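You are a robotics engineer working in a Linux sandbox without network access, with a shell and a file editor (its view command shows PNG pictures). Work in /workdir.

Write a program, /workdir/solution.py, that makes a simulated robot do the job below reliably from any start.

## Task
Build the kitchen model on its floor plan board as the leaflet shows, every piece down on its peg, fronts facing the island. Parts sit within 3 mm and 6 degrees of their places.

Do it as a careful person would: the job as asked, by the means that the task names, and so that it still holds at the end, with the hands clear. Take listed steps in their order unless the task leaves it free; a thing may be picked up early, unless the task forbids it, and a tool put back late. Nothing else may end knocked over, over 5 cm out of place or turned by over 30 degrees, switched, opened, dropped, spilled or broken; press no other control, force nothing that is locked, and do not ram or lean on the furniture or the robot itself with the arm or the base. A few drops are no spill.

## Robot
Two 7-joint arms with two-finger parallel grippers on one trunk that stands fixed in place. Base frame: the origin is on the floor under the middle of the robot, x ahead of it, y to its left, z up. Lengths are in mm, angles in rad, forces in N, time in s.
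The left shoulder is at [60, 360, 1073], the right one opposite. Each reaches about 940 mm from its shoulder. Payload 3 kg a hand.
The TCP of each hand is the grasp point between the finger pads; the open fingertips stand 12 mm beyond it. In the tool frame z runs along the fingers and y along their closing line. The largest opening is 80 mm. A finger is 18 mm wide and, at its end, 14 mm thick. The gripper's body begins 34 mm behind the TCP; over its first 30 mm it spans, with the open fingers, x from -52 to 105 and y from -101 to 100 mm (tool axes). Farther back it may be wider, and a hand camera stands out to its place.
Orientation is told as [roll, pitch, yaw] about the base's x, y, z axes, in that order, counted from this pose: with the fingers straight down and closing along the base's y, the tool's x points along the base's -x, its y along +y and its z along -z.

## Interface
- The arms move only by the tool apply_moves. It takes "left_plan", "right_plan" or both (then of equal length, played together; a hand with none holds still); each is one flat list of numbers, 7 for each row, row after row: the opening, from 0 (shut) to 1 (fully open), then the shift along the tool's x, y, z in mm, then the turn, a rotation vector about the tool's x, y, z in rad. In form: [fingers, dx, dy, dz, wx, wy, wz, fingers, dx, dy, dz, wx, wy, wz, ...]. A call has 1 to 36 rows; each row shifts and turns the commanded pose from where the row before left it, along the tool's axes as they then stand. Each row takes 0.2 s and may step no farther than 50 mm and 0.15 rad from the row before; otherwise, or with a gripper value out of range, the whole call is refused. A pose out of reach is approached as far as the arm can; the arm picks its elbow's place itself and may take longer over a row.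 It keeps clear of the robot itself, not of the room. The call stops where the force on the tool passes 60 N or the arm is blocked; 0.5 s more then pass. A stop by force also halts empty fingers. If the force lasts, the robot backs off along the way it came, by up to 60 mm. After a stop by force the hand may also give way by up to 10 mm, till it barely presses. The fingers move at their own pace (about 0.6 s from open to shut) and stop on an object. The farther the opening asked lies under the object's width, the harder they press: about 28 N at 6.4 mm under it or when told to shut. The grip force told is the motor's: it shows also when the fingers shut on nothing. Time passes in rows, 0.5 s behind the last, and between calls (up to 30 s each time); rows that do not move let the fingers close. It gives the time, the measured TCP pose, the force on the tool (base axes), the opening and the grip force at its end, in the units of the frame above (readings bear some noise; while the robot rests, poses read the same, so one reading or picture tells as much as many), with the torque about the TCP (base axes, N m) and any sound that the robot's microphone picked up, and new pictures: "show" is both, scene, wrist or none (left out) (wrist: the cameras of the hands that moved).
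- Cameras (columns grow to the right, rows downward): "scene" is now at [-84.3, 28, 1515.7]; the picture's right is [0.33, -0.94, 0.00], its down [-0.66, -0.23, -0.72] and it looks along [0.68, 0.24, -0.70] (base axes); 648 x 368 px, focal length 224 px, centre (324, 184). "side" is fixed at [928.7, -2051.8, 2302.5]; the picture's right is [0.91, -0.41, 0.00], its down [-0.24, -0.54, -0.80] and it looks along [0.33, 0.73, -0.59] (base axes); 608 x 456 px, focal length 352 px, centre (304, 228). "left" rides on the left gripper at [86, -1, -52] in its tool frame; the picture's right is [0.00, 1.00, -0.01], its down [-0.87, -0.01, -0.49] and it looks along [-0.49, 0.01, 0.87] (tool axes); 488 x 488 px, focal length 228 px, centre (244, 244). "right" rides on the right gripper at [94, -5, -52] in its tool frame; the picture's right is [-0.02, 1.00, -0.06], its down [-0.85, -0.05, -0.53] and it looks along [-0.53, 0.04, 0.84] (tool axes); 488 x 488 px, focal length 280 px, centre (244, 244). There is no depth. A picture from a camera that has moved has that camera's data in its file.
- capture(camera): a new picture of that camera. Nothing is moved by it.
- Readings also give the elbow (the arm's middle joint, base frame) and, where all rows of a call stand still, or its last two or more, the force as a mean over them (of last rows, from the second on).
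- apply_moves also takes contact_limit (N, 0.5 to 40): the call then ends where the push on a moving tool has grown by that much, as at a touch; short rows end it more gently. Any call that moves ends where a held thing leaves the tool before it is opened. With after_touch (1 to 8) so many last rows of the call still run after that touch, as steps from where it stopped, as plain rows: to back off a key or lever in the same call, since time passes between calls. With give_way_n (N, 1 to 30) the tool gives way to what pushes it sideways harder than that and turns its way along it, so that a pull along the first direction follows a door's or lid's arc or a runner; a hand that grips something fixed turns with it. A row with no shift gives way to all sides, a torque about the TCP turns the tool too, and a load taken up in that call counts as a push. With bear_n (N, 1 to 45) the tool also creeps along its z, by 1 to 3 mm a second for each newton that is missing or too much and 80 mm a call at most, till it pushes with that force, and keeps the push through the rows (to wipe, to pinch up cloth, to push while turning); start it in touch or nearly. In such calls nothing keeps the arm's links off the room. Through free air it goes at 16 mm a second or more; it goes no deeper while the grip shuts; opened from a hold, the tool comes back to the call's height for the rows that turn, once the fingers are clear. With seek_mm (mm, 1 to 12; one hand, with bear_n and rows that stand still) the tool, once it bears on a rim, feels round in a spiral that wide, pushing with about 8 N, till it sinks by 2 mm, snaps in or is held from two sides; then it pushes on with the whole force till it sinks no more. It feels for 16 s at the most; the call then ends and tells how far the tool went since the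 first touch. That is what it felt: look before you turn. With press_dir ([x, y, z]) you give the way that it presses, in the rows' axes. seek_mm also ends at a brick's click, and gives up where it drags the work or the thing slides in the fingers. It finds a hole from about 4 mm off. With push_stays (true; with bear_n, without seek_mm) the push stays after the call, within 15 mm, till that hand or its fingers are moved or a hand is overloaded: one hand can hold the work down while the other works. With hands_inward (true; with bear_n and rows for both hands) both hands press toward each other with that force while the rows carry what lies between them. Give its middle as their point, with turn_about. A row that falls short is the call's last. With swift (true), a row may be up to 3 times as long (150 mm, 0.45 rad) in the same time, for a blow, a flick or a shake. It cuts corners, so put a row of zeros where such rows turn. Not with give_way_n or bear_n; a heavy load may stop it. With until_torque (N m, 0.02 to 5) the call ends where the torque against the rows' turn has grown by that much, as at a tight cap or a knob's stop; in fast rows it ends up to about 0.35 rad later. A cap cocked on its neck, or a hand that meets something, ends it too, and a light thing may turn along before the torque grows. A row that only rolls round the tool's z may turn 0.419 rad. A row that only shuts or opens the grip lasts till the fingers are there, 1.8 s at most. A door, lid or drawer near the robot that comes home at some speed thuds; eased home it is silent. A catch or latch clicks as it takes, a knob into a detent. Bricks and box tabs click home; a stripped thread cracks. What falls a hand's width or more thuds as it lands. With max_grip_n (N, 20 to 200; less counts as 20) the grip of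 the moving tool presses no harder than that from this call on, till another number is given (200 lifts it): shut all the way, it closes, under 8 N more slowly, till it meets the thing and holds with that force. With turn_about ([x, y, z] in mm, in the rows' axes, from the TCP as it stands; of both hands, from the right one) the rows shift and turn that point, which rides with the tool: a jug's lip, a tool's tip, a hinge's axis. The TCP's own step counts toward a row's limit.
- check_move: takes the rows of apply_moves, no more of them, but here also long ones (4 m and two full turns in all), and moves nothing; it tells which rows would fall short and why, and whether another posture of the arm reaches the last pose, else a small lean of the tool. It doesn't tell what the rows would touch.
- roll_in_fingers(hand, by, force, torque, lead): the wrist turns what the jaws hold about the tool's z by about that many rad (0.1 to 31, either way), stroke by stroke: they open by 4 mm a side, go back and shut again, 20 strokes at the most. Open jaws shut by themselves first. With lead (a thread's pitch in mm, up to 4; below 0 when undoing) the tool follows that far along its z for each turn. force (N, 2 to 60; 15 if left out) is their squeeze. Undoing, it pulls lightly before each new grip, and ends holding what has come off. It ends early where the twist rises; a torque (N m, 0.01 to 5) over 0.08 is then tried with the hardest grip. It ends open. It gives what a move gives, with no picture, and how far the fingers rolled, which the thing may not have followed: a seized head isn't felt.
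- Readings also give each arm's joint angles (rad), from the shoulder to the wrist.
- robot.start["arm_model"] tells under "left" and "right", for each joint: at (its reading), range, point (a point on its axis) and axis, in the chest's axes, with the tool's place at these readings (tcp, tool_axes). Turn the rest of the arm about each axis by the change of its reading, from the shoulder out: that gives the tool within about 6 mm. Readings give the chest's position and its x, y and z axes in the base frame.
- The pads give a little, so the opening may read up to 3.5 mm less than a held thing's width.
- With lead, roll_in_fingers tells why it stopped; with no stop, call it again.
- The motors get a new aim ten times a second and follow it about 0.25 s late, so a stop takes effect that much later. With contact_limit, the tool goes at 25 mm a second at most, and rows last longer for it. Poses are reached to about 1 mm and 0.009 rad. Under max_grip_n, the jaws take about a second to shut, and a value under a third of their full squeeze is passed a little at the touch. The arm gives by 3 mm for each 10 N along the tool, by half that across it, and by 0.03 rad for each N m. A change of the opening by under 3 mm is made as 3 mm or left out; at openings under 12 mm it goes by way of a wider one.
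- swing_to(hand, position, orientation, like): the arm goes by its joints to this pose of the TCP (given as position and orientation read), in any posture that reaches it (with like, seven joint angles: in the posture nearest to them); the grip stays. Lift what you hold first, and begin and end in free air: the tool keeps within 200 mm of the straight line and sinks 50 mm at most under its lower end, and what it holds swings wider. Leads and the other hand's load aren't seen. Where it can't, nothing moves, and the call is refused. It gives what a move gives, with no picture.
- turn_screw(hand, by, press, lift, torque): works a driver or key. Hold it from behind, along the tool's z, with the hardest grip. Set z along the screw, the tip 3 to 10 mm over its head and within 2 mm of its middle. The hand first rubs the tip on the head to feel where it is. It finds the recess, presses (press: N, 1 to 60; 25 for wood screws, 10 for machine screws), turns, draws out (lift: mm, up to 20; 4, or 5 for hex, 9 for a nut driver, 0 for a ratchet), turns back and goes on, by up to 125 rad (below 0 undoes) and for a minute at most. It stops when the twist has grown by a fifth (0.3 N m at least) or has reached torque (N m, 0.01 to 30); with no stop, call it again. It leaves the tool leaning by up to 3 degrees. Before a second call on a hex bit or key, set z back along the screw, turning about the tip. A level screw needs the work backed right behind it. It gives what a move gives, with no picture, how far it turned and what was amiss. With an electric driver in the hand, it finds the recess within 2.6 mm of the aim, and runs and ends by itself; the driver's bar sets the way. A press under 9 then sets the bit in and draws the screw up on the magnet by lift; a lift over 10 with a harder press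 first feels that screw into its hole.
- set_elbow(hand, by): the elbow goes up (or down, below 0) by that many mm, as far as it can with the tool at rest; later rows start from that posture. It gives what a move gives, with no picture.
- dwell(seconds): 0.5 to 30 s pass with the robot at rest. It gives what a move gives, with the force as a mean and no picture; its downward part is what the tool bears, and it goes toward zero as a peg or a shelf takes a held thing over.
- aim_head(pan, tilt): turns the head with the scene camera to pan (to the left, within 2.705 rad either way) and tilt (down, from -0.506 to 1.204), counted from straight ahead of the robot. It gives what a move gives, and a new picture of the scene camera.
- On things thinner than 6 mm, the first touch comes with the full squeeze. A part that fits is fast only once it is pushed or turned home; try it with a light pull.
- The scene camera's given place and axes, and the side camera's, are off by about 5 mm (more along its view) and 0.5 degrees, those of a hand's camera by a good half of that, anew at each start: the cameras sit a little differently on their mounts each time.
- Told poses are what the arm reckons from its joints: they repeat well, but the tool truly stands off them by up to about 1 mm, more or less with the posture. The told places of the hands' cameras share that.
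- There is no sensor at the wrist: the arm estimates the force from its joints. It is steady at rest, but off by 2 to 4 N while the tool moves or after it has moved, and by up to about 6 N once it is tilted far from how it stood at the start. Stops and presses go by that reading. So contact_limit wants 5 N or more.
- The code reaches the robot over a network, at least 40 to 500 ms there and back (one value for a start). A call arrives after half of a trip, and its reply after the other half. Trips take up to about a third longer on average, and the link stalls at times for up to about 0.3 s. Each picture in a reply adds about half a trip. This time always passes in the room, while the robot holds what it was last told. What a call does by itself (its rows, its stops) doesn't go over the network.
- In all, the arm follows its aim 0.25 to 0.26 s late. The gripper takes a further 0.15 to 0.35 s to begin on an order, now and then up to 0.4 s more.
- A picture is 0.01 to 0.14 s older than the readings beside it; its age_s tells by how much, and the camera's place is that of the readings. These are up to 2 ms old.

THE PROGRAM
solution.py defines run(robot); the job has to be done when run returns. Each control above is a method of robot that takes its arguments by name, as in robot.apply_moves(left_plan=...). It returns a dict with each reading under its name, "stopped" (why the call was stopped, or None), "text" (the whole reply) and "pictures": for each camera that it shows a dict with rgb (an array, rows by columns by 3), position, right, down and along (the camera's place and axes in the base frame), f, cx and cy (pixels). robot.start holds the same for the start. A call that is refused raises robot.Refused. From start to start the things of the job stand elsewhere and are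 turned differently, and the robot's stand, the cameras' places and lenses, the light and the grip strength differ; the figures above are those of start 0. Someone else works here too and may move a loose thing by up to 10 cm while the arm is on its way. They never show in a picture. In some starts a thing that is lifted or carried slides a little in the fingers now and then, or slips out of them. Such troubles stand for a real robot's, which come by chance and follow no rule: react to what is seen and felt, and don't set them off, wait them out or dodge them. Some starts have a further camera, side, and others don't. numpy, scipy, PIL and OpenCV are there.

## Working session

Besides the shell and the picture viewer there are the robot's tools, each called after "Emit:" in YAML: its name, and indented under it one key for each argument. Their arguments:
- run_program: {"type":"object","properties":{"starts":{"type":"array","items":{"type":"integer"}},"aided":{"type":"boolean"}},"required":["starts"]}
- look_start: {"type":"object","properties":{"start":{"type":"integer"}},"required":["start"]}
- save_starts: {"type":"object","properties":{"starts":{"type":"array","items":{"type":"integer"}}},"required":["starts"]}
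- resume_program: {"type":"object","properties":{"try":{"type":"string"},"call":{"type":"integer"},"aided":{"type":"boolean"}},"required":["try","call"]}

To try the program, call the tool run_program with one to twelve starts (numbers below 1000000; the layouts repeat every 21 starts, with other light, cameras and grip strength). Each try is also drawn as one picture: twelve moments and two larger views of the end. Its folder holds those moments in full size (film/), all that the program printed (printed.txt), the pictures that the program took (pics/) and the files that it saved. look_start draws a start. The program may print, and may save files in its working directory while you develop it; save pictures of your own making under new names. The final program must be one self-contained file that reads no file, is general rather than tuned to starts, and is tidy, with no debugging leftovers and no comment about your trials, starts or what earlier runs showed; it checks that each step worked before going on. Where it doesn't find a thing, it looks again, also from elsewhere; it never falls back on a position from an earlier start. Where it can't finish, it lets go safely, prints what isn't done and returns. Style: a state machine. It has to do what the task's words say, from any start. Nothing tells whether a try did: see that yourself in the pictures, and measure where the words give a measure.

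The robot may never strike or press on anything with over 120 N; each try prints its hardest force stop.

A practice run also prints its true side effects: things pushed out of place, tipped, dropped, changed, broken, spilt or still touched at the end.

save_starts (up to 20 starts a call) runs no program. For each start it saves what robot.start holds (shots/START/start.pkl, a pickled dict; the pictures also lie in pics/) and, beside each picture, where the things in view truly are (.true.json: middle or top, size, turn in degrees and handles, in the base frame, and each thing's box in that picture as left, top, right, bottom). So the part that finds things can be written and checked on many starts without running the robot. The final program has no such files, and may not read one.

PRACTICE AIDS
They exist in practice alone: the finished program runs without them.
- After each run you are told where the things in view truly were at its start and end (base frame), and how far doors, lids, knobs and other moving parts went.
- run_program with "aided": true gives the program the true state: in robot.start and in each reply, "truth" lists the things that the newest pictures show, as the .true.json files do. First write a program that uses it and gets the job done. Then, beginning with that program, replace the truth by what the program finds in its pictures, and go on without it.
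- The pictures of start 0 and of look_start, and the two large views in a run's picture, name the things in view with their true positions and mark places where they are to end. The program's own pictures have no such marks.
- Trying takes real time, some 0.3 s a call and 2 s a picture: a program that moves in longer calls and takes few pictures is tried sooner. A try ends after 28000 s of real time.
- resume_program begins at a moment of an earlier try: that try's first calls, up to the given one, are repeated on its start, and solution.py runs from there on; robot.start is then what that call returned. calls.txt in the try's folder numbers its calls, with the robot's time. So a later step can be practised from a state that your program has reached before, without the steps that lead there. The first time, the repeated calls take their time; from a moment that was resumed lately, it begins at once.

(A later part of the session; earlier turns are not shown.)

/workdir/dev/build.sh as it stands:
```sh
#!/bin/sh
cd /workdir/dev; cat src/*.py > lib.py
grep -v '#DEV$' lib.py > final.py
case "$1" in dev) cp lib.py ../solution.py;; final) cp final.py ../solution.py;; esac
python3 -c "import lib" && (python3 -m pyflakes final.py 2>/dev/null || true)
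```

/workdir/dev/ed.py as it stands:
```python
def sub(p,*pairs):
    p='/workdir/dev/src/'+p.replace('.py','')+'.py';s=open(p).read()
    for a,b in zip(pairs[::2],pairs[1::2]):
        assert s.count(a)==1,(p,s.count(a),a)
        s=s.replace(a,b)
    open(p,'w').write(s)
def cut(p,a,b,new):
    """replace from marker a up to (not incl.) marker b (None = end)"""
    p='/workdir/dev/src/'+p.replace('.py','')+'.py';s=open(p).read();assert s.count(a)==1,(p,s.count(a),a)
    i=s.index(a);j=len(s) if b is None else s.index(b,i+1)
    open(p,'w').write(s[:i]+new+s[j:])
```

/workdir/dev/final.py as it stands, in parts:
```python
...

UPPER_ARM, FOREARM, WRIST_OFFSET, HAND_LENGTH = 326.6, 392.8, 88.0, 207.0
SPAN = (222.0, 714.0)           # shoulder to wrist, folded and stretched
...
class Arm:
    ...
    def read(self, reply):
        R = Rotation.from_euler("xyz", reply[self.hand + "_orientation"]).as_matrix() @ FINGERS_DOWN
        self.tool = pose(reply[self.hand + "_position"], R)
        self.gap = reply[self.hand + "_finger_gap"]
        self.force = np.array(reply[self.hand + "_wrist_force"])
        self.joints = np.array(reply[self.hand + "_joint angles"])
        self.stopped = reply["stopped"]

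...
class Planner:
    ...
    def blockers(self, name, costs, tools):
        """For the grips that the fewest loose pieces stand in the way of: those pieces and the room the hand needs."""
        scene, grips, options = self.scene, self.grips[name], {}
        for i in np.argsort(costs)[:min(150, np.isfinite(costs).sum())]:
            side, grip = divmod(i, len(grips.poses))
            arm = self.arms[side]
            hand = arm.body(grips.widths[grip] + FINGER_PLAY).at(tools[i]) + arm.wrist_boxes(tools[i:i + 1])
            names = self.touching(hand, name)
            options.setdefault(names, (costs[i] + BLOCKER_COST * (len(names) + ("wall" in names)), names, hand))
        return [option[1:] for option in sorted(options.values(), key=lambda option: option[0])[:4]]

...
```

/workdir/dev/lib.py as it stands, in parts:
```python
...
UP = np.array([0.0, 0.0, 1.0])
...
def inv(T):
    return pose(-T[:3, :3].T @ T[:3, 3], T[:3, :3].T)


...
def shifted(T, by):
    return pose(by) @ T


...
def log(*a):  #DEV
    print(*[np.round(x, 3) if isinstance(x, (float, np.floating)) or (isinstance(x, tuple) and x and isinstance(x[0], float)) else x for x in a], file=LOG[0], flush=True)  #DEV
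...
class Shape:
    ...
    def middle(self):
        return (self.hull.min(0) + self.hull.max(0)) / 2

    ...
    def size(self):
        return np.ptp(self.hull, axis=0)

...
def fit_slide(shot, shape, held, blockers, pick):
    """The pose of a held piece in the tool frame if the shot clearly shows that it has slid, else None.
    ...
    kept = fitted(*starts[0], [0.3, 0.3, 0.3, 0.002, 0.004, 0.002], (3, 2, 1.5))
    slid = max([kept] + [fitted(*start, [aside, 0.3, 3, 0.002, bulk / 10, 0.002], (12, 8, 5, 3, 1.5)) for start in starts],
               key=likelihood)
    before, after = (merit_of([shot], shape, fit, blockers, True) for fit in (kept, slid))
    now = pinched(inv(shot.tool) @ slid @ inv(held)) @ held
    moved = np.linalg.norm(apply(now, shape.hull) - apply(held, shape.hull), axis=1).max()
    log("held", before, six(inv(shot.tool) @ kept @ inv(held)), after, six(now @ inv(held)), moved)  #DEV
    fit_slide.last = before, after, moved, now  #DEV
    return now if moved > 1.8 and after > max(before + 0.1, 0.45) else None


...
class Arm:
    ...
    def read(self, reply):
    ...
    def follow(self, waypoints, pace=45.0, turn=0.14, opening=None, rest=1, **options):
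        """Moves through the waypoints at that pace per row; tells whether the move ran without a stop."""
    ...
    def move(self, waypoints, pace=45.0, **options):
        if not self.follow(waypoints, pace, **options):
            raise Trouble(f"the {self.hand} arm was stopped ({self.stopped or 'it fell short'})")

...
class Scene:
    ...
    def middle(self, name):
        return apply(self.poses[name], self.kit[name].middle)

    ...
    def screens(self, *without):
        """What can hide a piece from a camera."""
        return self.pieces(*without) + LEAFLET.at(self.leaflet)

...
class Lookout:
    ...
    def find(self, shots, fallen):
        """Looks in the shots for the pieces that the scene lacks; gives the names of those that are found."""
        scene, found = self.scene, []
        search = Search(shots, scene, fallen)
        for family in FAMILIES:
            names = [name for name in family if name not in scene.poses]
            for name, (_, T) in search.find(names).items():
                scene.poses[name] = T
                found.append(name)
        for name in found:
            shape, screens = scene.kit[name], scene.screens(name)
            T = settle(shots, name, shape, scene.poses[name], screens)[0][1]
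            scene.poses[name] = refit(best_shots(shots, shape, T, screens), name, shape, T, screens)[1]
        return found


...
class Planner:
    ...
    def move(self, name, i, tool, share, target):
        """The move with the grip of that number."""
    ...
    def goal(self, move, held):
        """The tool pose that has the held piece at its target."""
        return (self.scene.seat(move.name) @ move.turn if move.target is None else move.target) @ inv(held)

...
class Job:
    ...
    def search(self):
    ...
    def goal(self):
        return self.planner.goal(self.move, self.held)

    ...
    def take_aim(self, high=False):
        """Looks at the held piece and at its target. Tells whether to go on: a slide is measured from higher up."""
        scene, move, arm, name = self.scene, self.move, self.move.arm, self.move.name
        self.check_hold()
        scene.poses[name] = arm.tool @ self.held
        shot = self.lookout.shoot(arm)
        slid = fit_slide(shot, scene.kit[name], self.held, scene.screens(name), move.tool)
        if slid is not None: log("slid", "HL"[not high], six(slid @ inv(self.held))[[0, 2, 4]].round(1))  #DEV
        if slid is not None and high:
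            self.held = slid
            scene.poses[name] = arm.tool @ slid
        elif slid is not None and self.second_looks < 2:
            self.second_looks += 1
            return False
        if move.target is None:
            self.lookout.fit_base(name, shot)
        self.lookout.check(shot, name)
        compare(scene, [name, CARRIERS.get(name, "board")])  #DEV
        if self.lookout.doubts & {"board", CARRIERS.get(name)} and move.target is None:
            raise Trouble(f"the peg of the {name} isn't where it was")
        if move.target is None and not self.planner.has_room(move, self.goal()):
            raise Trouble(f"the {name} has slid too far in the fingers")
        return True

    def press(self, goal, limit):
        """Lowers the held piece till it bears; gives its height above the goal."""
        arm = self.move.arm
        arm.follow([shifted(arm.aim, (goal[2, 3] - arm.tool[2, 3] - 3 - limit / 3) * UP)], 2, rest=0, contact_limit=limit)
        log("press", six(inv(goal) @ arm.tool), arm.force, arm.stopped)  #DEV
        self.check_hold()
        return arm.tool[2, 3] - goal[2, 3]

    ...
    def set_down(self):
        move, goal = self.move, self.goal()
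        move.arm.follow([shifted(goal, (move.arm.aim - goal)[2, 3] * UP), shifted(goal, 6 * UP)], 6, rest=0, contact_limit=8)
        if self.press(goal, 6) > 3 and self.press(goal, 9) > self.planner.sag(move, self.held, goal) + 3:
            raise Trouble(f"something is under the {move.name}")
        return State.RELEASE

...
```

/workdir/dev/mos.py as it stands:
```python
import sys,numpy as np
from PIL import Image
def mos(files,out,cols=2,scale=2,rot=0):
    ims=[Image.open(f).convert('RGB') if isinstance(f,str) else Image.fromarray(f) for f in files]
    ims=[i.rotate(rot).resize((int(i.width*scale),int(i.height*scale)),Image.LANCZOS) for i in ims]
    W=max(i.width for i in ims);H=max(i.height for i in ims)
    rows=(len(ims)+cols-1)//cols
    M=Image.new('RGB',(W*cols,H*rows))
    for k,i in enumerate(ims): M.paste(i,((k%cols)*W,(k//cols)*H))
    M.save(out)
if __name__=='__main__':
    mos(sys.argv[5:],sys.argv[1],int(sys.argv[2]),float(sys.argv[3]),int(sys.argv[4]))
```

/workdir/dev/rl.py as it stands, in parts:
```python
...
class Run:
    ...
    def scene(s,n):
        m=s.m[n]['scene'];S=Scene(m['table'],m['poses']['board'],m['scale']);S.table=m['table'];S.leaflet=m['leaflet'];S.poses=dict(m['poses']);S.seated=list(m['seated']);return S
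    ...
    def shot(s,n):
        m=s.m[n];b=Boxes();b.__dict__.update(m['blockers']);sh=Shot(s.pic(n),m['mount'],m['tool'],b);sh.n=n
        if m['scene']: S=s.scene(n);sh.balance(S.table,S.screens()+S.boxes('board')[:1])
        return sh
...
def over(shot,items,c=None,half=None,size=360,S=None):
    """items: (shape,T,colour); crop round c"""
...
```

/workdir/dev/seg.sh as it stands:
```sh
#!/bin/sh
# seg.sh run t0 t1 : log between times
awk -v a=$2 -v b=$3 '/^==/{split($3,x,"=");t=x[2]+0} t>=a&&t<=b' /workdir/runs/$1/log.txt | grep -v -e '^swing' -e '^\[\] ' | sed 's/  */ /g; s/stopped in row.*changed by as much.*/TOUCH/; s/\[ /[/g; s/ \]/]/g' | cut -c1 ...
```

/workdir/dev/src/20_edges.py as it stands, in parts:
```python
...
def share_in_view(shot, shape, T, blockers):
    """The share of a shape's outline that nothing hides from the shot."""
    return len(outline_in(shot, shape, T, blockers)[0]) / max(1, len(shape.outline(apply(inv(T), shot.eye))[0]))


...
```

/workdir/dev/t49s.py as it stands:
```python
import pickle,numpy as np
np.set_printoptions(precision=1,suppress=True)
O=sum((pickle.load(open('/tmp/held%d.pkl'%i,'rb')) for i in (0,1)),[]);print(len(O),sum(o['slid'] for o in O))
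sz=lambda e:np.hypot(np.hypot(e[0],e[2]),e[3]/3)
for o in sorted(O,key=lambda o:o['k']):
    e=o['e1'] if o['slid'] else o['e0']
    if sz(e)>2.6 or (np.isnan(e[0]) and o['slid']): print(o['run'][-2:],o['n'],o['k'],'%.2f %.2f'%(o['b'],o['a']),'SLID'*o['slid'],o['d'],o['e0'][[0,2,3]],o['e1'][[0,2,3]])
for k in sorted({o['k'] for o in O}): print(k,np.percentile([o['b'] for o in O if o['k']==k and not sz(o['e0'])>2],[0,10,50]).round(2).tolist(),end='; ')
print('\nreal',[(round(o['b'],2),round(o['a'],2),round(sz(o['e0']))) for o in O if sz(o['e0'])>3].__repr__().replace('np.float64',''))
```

```bash
cd /workdir/dev && python3 - <<'E'
exec(open('t49s.py').read().split('for o in sorted')[0])
for o in sorted(O,key=lambda o:o['a']-o['b']):
    if o['slid']: print(o['run'][-2:],o['n'],o['k'],'%.2f %.2f'%(o['b'],o['a']-o['b']),o['d'],'%.1f %.1f'%(sz(o['e0']),sz(o['e1'])))
E
cat > v1.py <<'E'
from rl import *
import lib
lib.LOG[0]=open('/dev/null','w')
ims=[];im2=[]
for s,n,k in (('025_start83',904,'right stool'),('020_start49',984,'narrow cabinet'),('020_start46',670,'slab'),('025_start82',490,'oven')):
    R=Run(s);S=R.scene(n);sh=R.shot(n);held=inv(sh.tool)@S.poses[k]
    fit_slide(sh,S.kit[k],held,S.screens(k),sh.tool);now=fit_slide.last[3];h=S.kit[k].size.max()*.8;print(fit_slide.last[:3])
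    ims.append(over(sh,[],S.middle(k),h,360));im2.append(over(sh,[(S.kit[k],S.poses[k],(0,255,0),S.screens(k)),(S.kit[k],sh.tool@now,(0,160,255),S.screens(k))],S.middle(k),h,360))
mos(ims+im2,'/tmp/o.png',4,1)
E
python3 v1.py
```

```text
555 27
81 260 dishwasher 0.70 0.10 [1.5 0.1 1.1] 1.8 0.7
89 849 hob 0.68 0.10 [ 2.  -1.7 -0.8] 0.2 2.3
87 246 dishwasher 0.71 0.11 [ 1.4 -0.5  1.1] 2.0 0.6
86 229 drawers 0.74 0.11 [-1.5  1.5  0.8] 1.5 0.6
84 402 fridge 0.76 0.12 [ 0.5 -0.8  2.4] 1.1 3.0
42 392 fridge 0.77 0.13 [0.3 0.  2. ] 1.5 3.3
76 838 hob 0.67 0.16 [-0.9  0.5 -3.5] 2.4 0.6
78 899 hob 0.67 0.18 [ 0.7 -1.4  3.7] 1.5 1.5
86 863 right stool 0.50 0.18 [-7.9  6.5 -3.5] 0.8 9.8
83 964 right stool 0.51 0.19 [-8.8  7.2 -3.6] 0.8 11.1
75 636 bowl 0.53 0.19 [-1.   1.7  0. ] 0.8 1.4
76 331 drawers 0.60 0.20 [-0.3  2.5  1.1] 1.5 1.2
74 722 slab 0.46 0.26 [2.  0.1 0.3] 2.8 0.8
49 984 narrow cabinet 0.44 0.27 [-0.8 -0.3 -7.9] 1.2 3.0
85 409 fridge 0.56 0.27 [ 2.7  0.5 -0.1] 2.8 0.8
78 586 microwave 0.47 0.27 [-1.4 22.9  0.4] 21.2 1.9
74 362 drawers 0.25 0.28 [ 2.5 -1.6  0.3] 3.3 0.3
76 720 island 0.55 0.29 [ 1.1  3.6 -2.6] 3.3 0.6
47 219 drawers 0.42 0.30 [-4.5 14.1  6.8] 12.6 2.7
46 670 slab 0.44 0.32 [-2.8  0.4  5.9] 1.0 3.3
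84 666 left stool 0.42 0.33 [ 0.4 -1.7  0.4] nan nan
72 1070 island 0.38 0.33 [ 1.   7.8 -1.4] 7.1 1.0
89 711 slab 0.19 0.43 [ 0.9 -0.1  6.3] 4.4 0.8
72 1132 slab 0.11 0.44 [-1.9  1.1  7.6] 4.1 1.3
83 904 right stool 0.11 0.49 [-3.2  1.3 11.5] nan nan
74 632 fridge 0.36 0.56 [-12.7  17.8   0.1] 21.2 0.7
50 470 narrow cabinet 0.27 0.56 [ 1.6 13.8 11.4] 15.1 1.2
(np.float64(0.10632827927598282), np.float64(0.6004261902241149), np.float64(8.842263062816091))
(np.float64(0.44413382434997545), np.float64(0.7104388040844142), np.float64(7.268806416514215))
(np.float64(0.4362580123773462), np.float64(0.7531685333941509), np.float64(4.626108778710701))
(np.float64(0.2440951454699364), np.float64(0.569127326382005), np.float64(14.965927989421424))
```

View /tmp/o.png

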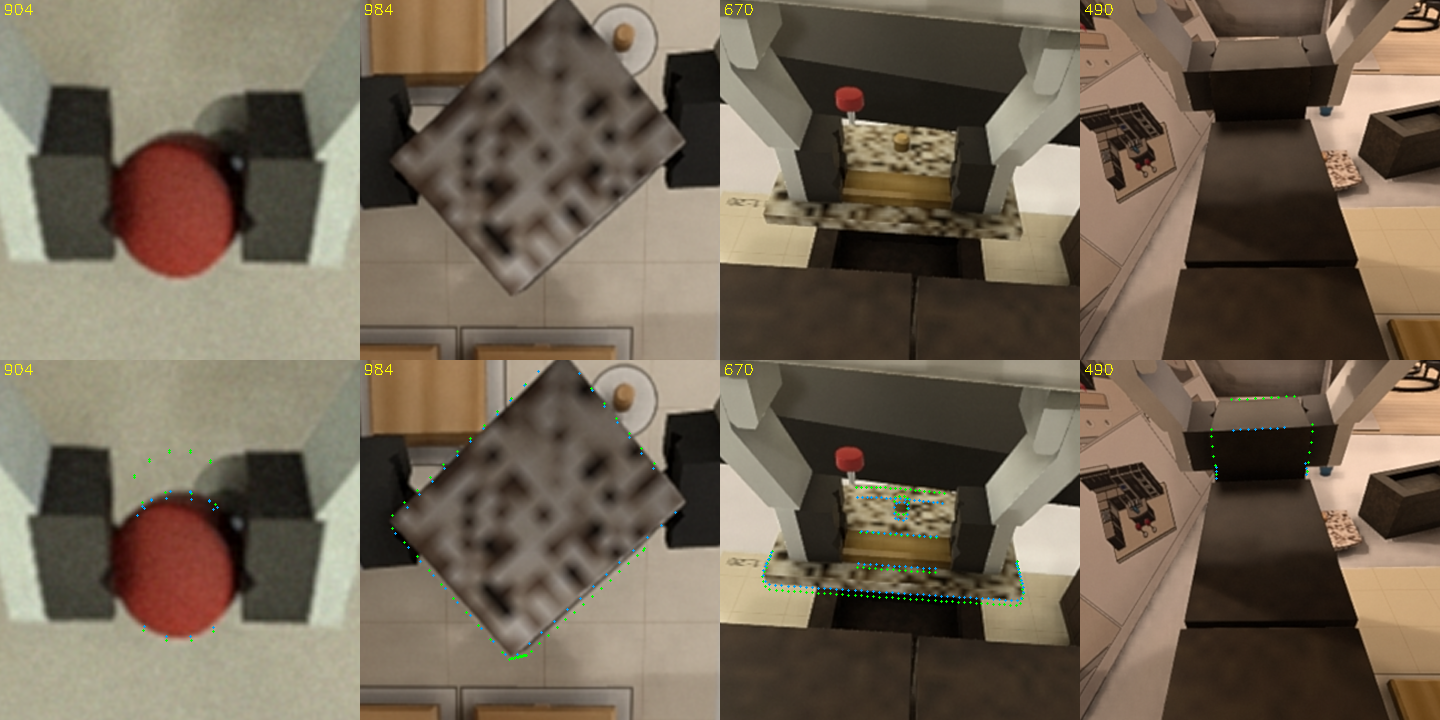

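```bash
cd /workdir/dev && python3 - <<'E'
from ed import *
sub('35_hunt',"after > max(before + 0.1, 0.45) else None","after > max(before + 0.1 + min(moved, 12) / 100, 0.45) else None")
sub('70_job','''    def press(self, goal, limit):
        """Lowers the held piece till it bears; gives its height above the goal."""
        arm = self.move.arm
        arm.follow([shifted(arm.aim, (goal[2, 3] - arm.tool[2, 3] - 3 - limit / 3) * UP)], 2, rest=0, contact_limit=limit)
''','''    def press(self, goal, limit, beyond=3):
        """Lowers the held piece till it bears; gives its height above the goal."""
        arm = self.move.arm
        drop = arm.tool[2, 3] - goal[2, 3] + beyond + limit / 3
        arm.follow([shifted(arm.aim, -drop * UP)], 2, rest=0, contact_limit=limit)
''',"if self.press(goal, 6) > 3 and self.press(goal, 9) >","if self.press(goal, 6, 12) > 3 and self.press(goal, 9, 12) >")
E
sh build.sh; python3 - <<'E'
from rl import *
import re
A=[]
for d in sorted(glob.glob('/workdir/runs/02[45]_*')):
    L=open(d+'/log.txt').read();R=Run(d.split('/')[-1])
    for part in L.split('\nmove ')[1:]:
        k=re.match(r'(.*?) (left|right) tool',part).group(1)
        m=re.search(r'  pic (\d+).*\nheld.*\nslid L (.*)',part)
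        if m:
            n=int(m.group(1));S=R.scene(n);sh=R.shot(n);h=re.search(r'slid H (.*)',part[m.end():])
            print(d[-2:],n,k,round(share_in_view(sh,S.kit[k],S.poses[k],S.screens(k)),2),m.group(2),h and h.group(1))
E
```

```text
77 858 oven 0.19 [ 2.7 11.5 -6.4] None
77 910 pantry 0.19 [ 1.8  8.2 -9.2] None
77 1225 bowl 0.34 [-3.2  2.3 -1. ] None
78 362 dishwasher 0.88 [-1.5  0.5  0.8] None
78 393 sink 0.56 [  2.4   5.2 -10.8] None
78 538 wide cabinet 0.62 [-1.8  0.9 -0.1] [-2.2  1.1 -0.2]
78 629 microwave 0.48 [-0.2 14.2  0.7] None
78 712 pantry 0.31 [ -1.   13.5 -10.4] None
78 977 left stool 0.7 [ 0.8 -1.7  0.2] None
81 716 left stool 0.7 [0.1 9.8 4.6] None
82 490 oven 0.18 [ 2.8 11.6 -4.1] None
84 465 oven 0.17 [1.7 7.1 1.5] None
84 518 pantry 0.11 [ 0.5  3.3 10.6] None
84 589 slab 0.68 [ 0.3 -0.9  2.8] [ 0.7 -1.5  2.8]
86 251 drawers 0.77 [-0.2  1.8  0.4] [-0.3  2.   0.9]
86 959 right stool 0.7 [ 0.4 -0.6  2.1] None
89 192 corner 0.77 [ 1.9 -0.7  0.7] [ 1.8 -0.8  0.9]
89 902 right stool 0.7 [ 2.1 -1.9  0.4] None
```

```bash
cd /workdir/dev && python3 - <<'E'
from ed import *
sub('70_job','''        slid = fit_slide(shot, scene.kit[name], self.held, scene.screens(name), move.tool)
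''','''        shape, screens = scene.kit[name], scene.screens(name)
        in_view = high or share_in_view(shot, shape, scene.poses[name], screens) > 0.25
        slid = fit_slide(shot, shape, self.held, screens, move.tool) if in_view else None
''')
E
sh build.sh; sh seg.sh 025_start82 720 790 | grep "tried\|ERR wall\|held" | head -24; sh seg.sh 025_start86 1026 1090 | grep "tried\|ERR\|held\|sight" | head -40;  sh seg.sh 025_start84 815 871 | grep "tried\|ERR\|held\|sight" | head -30
```

```text
held 0.558 [-0.23 0.24 0.56 -0.12 -0.04 0.04] 0.631 [-0.42 0. 0.76 0. 0.08 0.] 0.938
 ERR wall [-1. 0.3 0.1] yaw 0.2 tilt 0.4 2
held 0.568 [-0.29 0.32 0.72 -0.1 -0.16 -0.] 0.645 [-0.78 0. 1.14 0. 0.01 0.] 1.391
 ERR wall [-1.7 0.8 0.2] yaw 0.1 tilt 0.5 2
tried wall [0.15 0.44 0.] 16.475
held 0.693 [-0.15 0.42 0.66 -0.16 -0.02 0.03] 0.799 [-0.28 0. 0.81 0. 0.12 0.] 0.968
 ERR wall [-0.4 0.2 0.7] yaw 0.1 tilt 0.1 1
tried wall [-1.39 -0.51 -0.01] 16.375
held 0.804 [-0.45 0.45 0.71 -0.43 0.03 0.01] 0.853 [-0.71 0. 0.96 0. 0.2 0.] 1.37
 ERR wall [-0.6 0.3 0.8] yaw -0.4 tilt 0.1 1
tried wall [1.69 -0.43 0.01] 0.475
 ERR wall [0.7 0.1 -0.5] yaw 0.3 tilt 0.0 0
held 0.858 [0.39 0.3 0.06 0.13 0.18 -0.02] 0.874 [0.82 0. 0.05 0. -0.07 0.] 0.841
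held 0.836 [0.31 0.29 0.29 0.08 0.06 -0.03] 0.847 [0.85 0. 0.18 0. -0.37 0.] 0.99
tried microwave [0.23 0.15 -0.] 0.023
sight hob [-1.18 -0.28 0. -0. 0. 0.52] tool [-31.67 -1.6 -120.1 -0.01 0.1 0.4]
 ERR hob [-0.3 -0.4 0.2] yaw 0.1 tilt 0.0 0
sight hob [0.09 -1.69 0. 0. 0. -0.27] tool [-0.58 -1.01 0.15 -0.1 0.1 -0.36]
 ERR hob [-0.4 1.3 0.2] yaw -0.2 tilt 0.0 0
held 0.882 [-0.08 -0.01 0.07 -0.01 0.03 0.01] 0.884 [-0.17 -0. 0.13 0. 0.02 -0.] 0.211
 ERR hob [-1.7 -0.4 0.6] yaw -0.2 tilt 0.2 0
 ERR slab [-0.8 0.6 0.7] yaw -0.3 tilt 0.0 0
held 0.881 [-0.18 -0.17 0.09 0.02 0.09 -0.01] 0.884 [-0.31 -0. 0.17 0. 0.21 0.] 0.34
 ERR hob [-1.9 0.1 0.2] yaw -0.1 tilt 0.1 0
 ERR slab [-0.8 0.8 0.7] yaw -0.2 tilt 0.0 0
tried hob [0.12 -0.19 -0.03] 3.774
held 0.878 [-0.38 0.07 -0.01 0.01 0.12 -0.] 0.886 [-0.64 -0. 0.15 -0. 0.2 0.] 0.634
 ERR hob [-2.1 -0. 0.2] yaw -0.2 tilt 0.1 0
 ERR slab [-0.7 1.1 0.7] yaw -0.2 tilt 0.0 0
tried hob [-1.55 0.45 0.41] 4.074
held 0.879 [-0.1 0.05 0.19 0.01 0.1 -0.] 0.883 [-0.26 -0. 0.29 0. 0.26 0.] 0.396
 ERR hob [-1.8 0.2 0.3] yaw -0.2 tilt 0.2 0
 ERR slab [-0.9 1.2 0.7] yaw -0.1 tilt 0.0 0
tried hob [-0.36 1.27 0.1] 3.774
held 0.868 [-0.42 -0.06 -0.01 0.01 0.1 -0.] 0.879 [-0.7 -0. 0.15 0. 0.31 -0.] 0.688
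 ERR hob [-2.3 -0.3 0.4] yaw 0.2 tilt 0.3 0
 ERR slab [-0.5 1.2 0.7] yaw -0.1 tilt 0.0 0
tried hob [-1.07 -1.38 0.28] 3.774
held 0.876 [-0.3 0.12 0.03 0.01 0.12 -0.] 0.883 [-0.49 -0. 0.13 -0. 0.32 -0.] 0.474
 ERR hob [-2.4 -0.8 -0.3] yaw 0.1 tilt 0.2 0
 ERR slab [-0.7 1.3 0.7] yaw -0.2 tilt 0.0 0
tried hob [1.5 0.09 -0.4] -0.326
 ERR hob [-2.1 -0.4 0.8] yaw -0.5 tilt 0.0 0
sight slab [-0.97 0.91 0. 0. 0. -0.35] tool [-59.71 -1.57 -104.24 -0.31 -0.08 -0.24]
 ERR slab [-0.6 1.4 -0.6] yaw -0.4 tilt 0.0 0
sight slab [-0.19 1.77 0. 0. 0. -0.61] tool [1.04 -0.75 -1.32 -0.61 -0.08 -0.76]
 ERR slab [-0.9 3.2 -0.6] yaw -1.0 tilt 0.0 0
held 0.665 [0.17 0.35 -0.66 -0.2 -0.26 0.13] 0.668 [0.51 0. -1.08 0. -0.43 -0.] 1.172
 ERR slab [1.1 2.2 -0.2] yaw -1.0 tilt 0.1 1
 ERR island [-1.2 0.9 -0.4] yaw 0.9 tilt 0.0 0
held 0.715 [0.49 0.12 -0.49 -0.16 -0.35 0.1] 0.744 [0.88 0. -0.83 0. -0.34 -0.] 1.152
 ERR slab [0.9 1.7 -0.9] yaw -1.0 tilt 0.1 1
 ERR island [-1.4 1. -0.4] yaw 0.9 tilt 0.0 0
tried slab [-0.09 -0.37 0.05] 4.027
held 0.401 [0.34 0.28 -0.45 -0. -0.81 -0.] 0.653 [0.25 0. -0.87 0. 2.77 -0.] 3.047
held 0.331 [0.33 -0.14 -0.29 0.04 -0.64 -0.04] 0.71 [0.71 0. -1.47 -0. 2.76 -0.] 3.67
 ERR slab [-0.2 1.2 0.4] yaw -1.0 tilt 2.5 3
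 ERR island [-0.7 1.6 -0.4] yaw -0.1 tilt 0.0 0
held 0.751 [-0.07 0.14 0.37 -0.42 0.36 0.29] 0.778 [-0.98 0. 1.02 0. 0.17 -0.] 1.388
 ERR slab [-1. 1. 0.5] yaw -1.0 tilt 0.1 1
 ERR island [0.1 1.7 -0.4] yaw -0.1 tilt 0.0 0
tried slab [-0.15 0.52 0.09] 7.085
held 0.714 [0.03 -0.02 0.49 -0.35 0.04 0.26] 0.736 [-0.09 0. 0.69 -0. 0.14 0.] 0.695
 ERR slab [-0.9 1.5 0.2] yaw -1.0 tilt 0.2 1
 ERR island [-1.4 0.7 -0.4] yaw 0.0 tilt 0.0 0
tried slab [1.54 -0.31 -0.98] 0.585
 ERR slab [-1.4 -0. -0.1] yaw -0.3 tilt 0.0 0
```

```bash
cd /workdir/dev && sh build.sh && python3 - <<'E'
import ast,re,collections,builtins
s=open('final.py').read();t=ast.parse(s)
words=collections.Counter(re.findall(r'[A-Za-z_]\w*',s))
defs=[n.name for n in ast.walk(t) if isinstance(n,(ast.FunctionDef,ast.ClassDef))]
print('once',[d for d in defs if words[d]==1])
st={n.id for n in ast.walk(t) if isinstance(n,ast.Name) and isinstance(n.ctx,ast.Store)};ld={n.id for n in ast.walk(t) if isinstance(n,ast.Name) and isinstance(n.ctx,ast.Load)}
args={a.arg for n in ast.walk(t) if isinstance(n,ast.arguments) for a in n.args+n.kwonlyargs+[x for x in (n.vararg,n.kwarg) if x]}
imps={(a.asname or a.name) for n in ast.walk(t) if isinstance(n,(ast.Import,ast.ImportFrom)) for a in n.names}
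print('unused',st-ld,imps-ld);print('undefined',ld-st-args-imps-set(defs)-set(dir(builtins)))
for f in ast.walk(t):
    if isinstance(f,ast.FunctionDef):
        S={n.id for n in ast.walk(f) if isinstance(n,ast.Name) and isinstance(n.ctx,ast.Store)}|{a.arg for a in f.args.args};L={n.id for n in ast.walk(f) if isinstance(n,ast.Name) and isinstance(n.ctx,ast.Load)}
        if S-L-{'_','self'}: print(f.name,S-L-{'_','self'})
at=collections.Counter(n.attr for n in ast.walk(t) if isinstance(n,ast.Attribute) and isinstance(n.ctx,ast.Load))
print('attrs',{n.attr for n in ast.walk(t) if isinstance(n,ast.Attribute) and isinstance(n.ctx,ast.Store) and not at[n.attr]})
print('methods unused',[d for d in defs if not at[d] and d not in ld and not d.startswith('__')])
L=s.split('\n');print(len(L),max(map(len,L)),sum(len(l)>130 for l in L))
E
grep -n -i "trial\|earlier run\|start [0-9]\|debug\|TODO\|log(\|open(" final.py; sed -n 1,30p final.py; grep -n "#" final.py | grep -v -- "# -----" | sed 's/  */ /g' | sed 's/^\([0-9]*\):.*#/\1 #/' | tr '\n' ';'
```

```text
once ['__len__', '__add__', '__getitem__', 'overview', 'choose', 'shove', 'grasp', 'carry', 'set_down', 'release', 'recover', 'inspect', 'finish']
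unused {'RELEASE', 'OVERVIEW', 'UPPER_ARM', 'SET_DOWN', 'MARGIN', 'cushion', 'FOREARM', 'FINISH', 'settles', 'GRASP', 'STEP', 'SHOVE', '_', 'RECOVER', 'SEARCH', 'SLIDE', 'INSPECT', 'SEAT', 'CALIBRATE', 'action', 'CHOOSE', 'REACH', 'CARRY'} set()
undefined set()
guesses {'score'}
blockers {'scene'}
attrs {'force'}
methods unused ['overview', 'calibrate', 'choose', 'slide', 'shove', 'grasp', 'carry', 'set_down', 'release', 'recover', 'inspect', 'finish']
3056 136 1
632:    grain = np.sqrt(np.abs(cv2.cornerMinEigenVal(np.log(grey + 0.25), 5)))
916:        image = cv2.GaussianBlur(np.log(shot.channel("colour", shot.project(grid)) + 20), (0, 0), 1.2)
947:            image = np.log(sample(image, shot.project(points)).reshape(y.shape) + 20)
1017:        dy, dx = np.gradient(np.log(cv2.GaussianBlur(np.float32(shot.rgb), (0, 0), 0.8) + 20), axis=(0, 1))
1135:                    dy, dx = np.gradient(np.log(np.float32(sample(soft, pixels)) + 20), axis=(0, 1))
2047:                todo = [i for i in chosen if views[i][0] is arm]
2048:                while todo:
2049:                    i = min(todo, key=lambda i: len(arm.sweep(arm.aim, views[i][1])))
2050:                    todo.remove(i)
"""Builds the kitchen model on its floor plan board, in the order of the leaflet."""
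import collections
import contextlib
import copy
import dataclasses
import enum
import itertools

import cv2
import numpy as np
from scipy import ndimage
from scipy.optimize import linear_sum_assignment
from scipy.spatial.transform import Rotation

HANDS = ("left", "right")
UP = np.array([0.0, 0.0, 1.0])
QUARTERS = np.array([[1.0, 0, 0], [0, 1, 0], [-1, 0, 0], [0, -1, 0]])
FINGERS_DOWN = np.diag([-1.0, 1.0, -1.0])


# ---------------------------------------------------------------- poses and boxes

def unit(v):
    v = np.asarray(v, float)
    return v / np.maximum(np.linalg.norm(v, axis=-1, keepdims=True), 1e-9)


def rot(vector):
    """Rotation matrix of a rotation vector."""
    return cv2.Rodrigues(np.array(vector, float))[0]
231 # point, tangent, two face normals, two ways into those faces;233 # point and normal;234 # points of a printed face, its normal, and which points are light;235 # a point on a hollow's rim, one on its wall, and their normals;236 # the box and tone of its most telling part;379 # A piece's frame stands on its underside: x along its width, its front towards -y.;380 # The board's frame has x along the back row and y towards that row.;387 # width, height, then x, y and turn on the board;406 # handles and panels: x, width, lower and upper end;489 # between the table's left edge and the room's wall;491 # round the table: the room's wall, and the things on the other tables;603 # a stool's seat has a sheen in the hand;1085 # a very small piece shows only how far it has dropped;1151 # the wall may hide all of its rest but one end;1264 # shoulder to wrist, folded and stretched;1265 # usable turn of the last joint to either side of its middle;1266 # keeps the shoulder from turning over;1285 # the hand and its load, in the tool frame;1287 # poses that have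 to be open to the arm from the goal;1288 # what the hand alone keeps clear of;1648 # how much wider than a piece the fingers open at least;1815 # It is wider than the hand opens. Two fingertips on its back slide it round until one side faces the room's wall.;1816 # Then the hand leans over, pushes it against that backstop, and wedges its lower finger under the other side,;1817 # where the cupboards hold the plate off the table. That side rises until it stands between the fingers.;1819 # the wall's rise and the hand's lean (degrees), how far the finger reaches under it, and the opening;1822 # of the finger above the table, to push the wall by its side;1824 # of a wall that lies on its foot and its cupboards;1876 # pieces whose fronts haven't been seen;1877 # where the wall's rest stood before the wall was drawn off it;1982 # things that a picture didn't show where they should be;1983 # how often each thing was doubted and then found unmoved;2177 # of setting a piece down on the way, and of moving another one aside;2181 # find the table and the board;2182 # measure the board and the hands' cameras;2183 # look for what is missing or in doubt;2184 # plan the next move;2185 # go above the piece and see that all is in place;2186 # draw a wall that lies on its face to where it can be taken;2187 # push that wall against the room's wall;2188 # take it up by one side;2189 # take the piece and lift it;2190 # bring it above its seat or a free place;2191 # lower it on its peg;2192 # lower it on a free place;2193 # let go and see how it stands;2194 # free the hand after a trouble;2195 # look the whole model over;2196 # take the hands away and report;2203 # what the hand does once it has reached the piece;2206 # tool poses and openings, from where the fingers go down to where they shut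;2208 # the tool pose in the piece's frame;2209 # where the piece is set down, if not on its seat;2210 # how it is turned on its seat, if it fits in several ways;2211 # whether it may tip or roll when it is let go;2225 # hands and tool poses that didn't work out, each with a cost;2639 # rounds of places to look for the board from, for each arm: x, y, heading and lean;2656 # the pose of the held piece in the tool frame;2657 # places near which something has to be looked for;2658 # pieces that have been set down elsewhere, so that they can be seen anew;
```

```bash
cd /workdir/dev && python3 - <<'E'
from ed import *
sub('40_arm',"UPPER_ARM, FOREARM, WRIST_OFFSET, HAND_LENGTH = 326.6, 392.8, 88.0, 207.0","WRIST_OFFSET, HAND_LENGTH = 88.0, 207.0",
'''_wrist_force"])
''','''_wrist_force"])  #DEV
''')
sub('65_plan',"scene, grips, options = self.scene, self.grips[name], {}","grips, options = self.grips[name], {}")
E
sh build.sh; awk 'length>130{print NR": "$0}' final.py; sed -n '/^def settle/,+3p' final.py; grep -n -B3 "^CUBE_TURNS" final.py; grep -n -- "# -----" final.py | cut -c1-8,70-
```

```text
642:     sideways = (np.arange(-4, 5.0) if tone == "stone" else np.arange(-1, 2.0))[:, None, None, None] * (normals[:, None, ::-1] * [1, -1])
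def settle(shots, name, shape, guess, blockers):
    """The fits near a guess, tried also turned by quarters, the best first: merit and pose."""
    middle, fits = apply(guess, shape.middle), []
    shots = best_shots(shots, shape, guess, blockers, 7)
957-    return best @ pose((0, y[0, np.argmax(margin > 0.6 * margin.max())] + 5, 0))
958-
959-
960:CUBE_TURNS = Rotation.create_group("O").as_matrix()
21:# --- poses and boxes
199:# --- shapes
378:# --- the kit, at its nominal size
521:# --- pictures and edge fitting
834:# --- finding things
1261:# --- arms
1643:# --- grips
1813:# --- a wall on its face
1868:# --- what is where
1973:# --- looking
2174:# --- planning
2636:# --- the job
```

```bash
cd /workdir/dev && python3 - <<'E'
from ed import *
sub('20_edges','''    sideways = (np.arange(-4, 5.0) if tone == "stone" else np.arange(-1, 2.0))[:, None, None, None] * (normals[:, None, ::-1] * [1, -1])
''','''    band = np.arange(-4, 5.0) if tone == "stone" else np.arange(-1, 2.0)
    sideways = band[:, None, None, None] * (normals[:, None, ::-1] * [1, -1])
''')
E
sh build.sh final && rm -rf src_026 && cp -r src src_026 && grep -c DEV ../solution.py
```

```text
0
```

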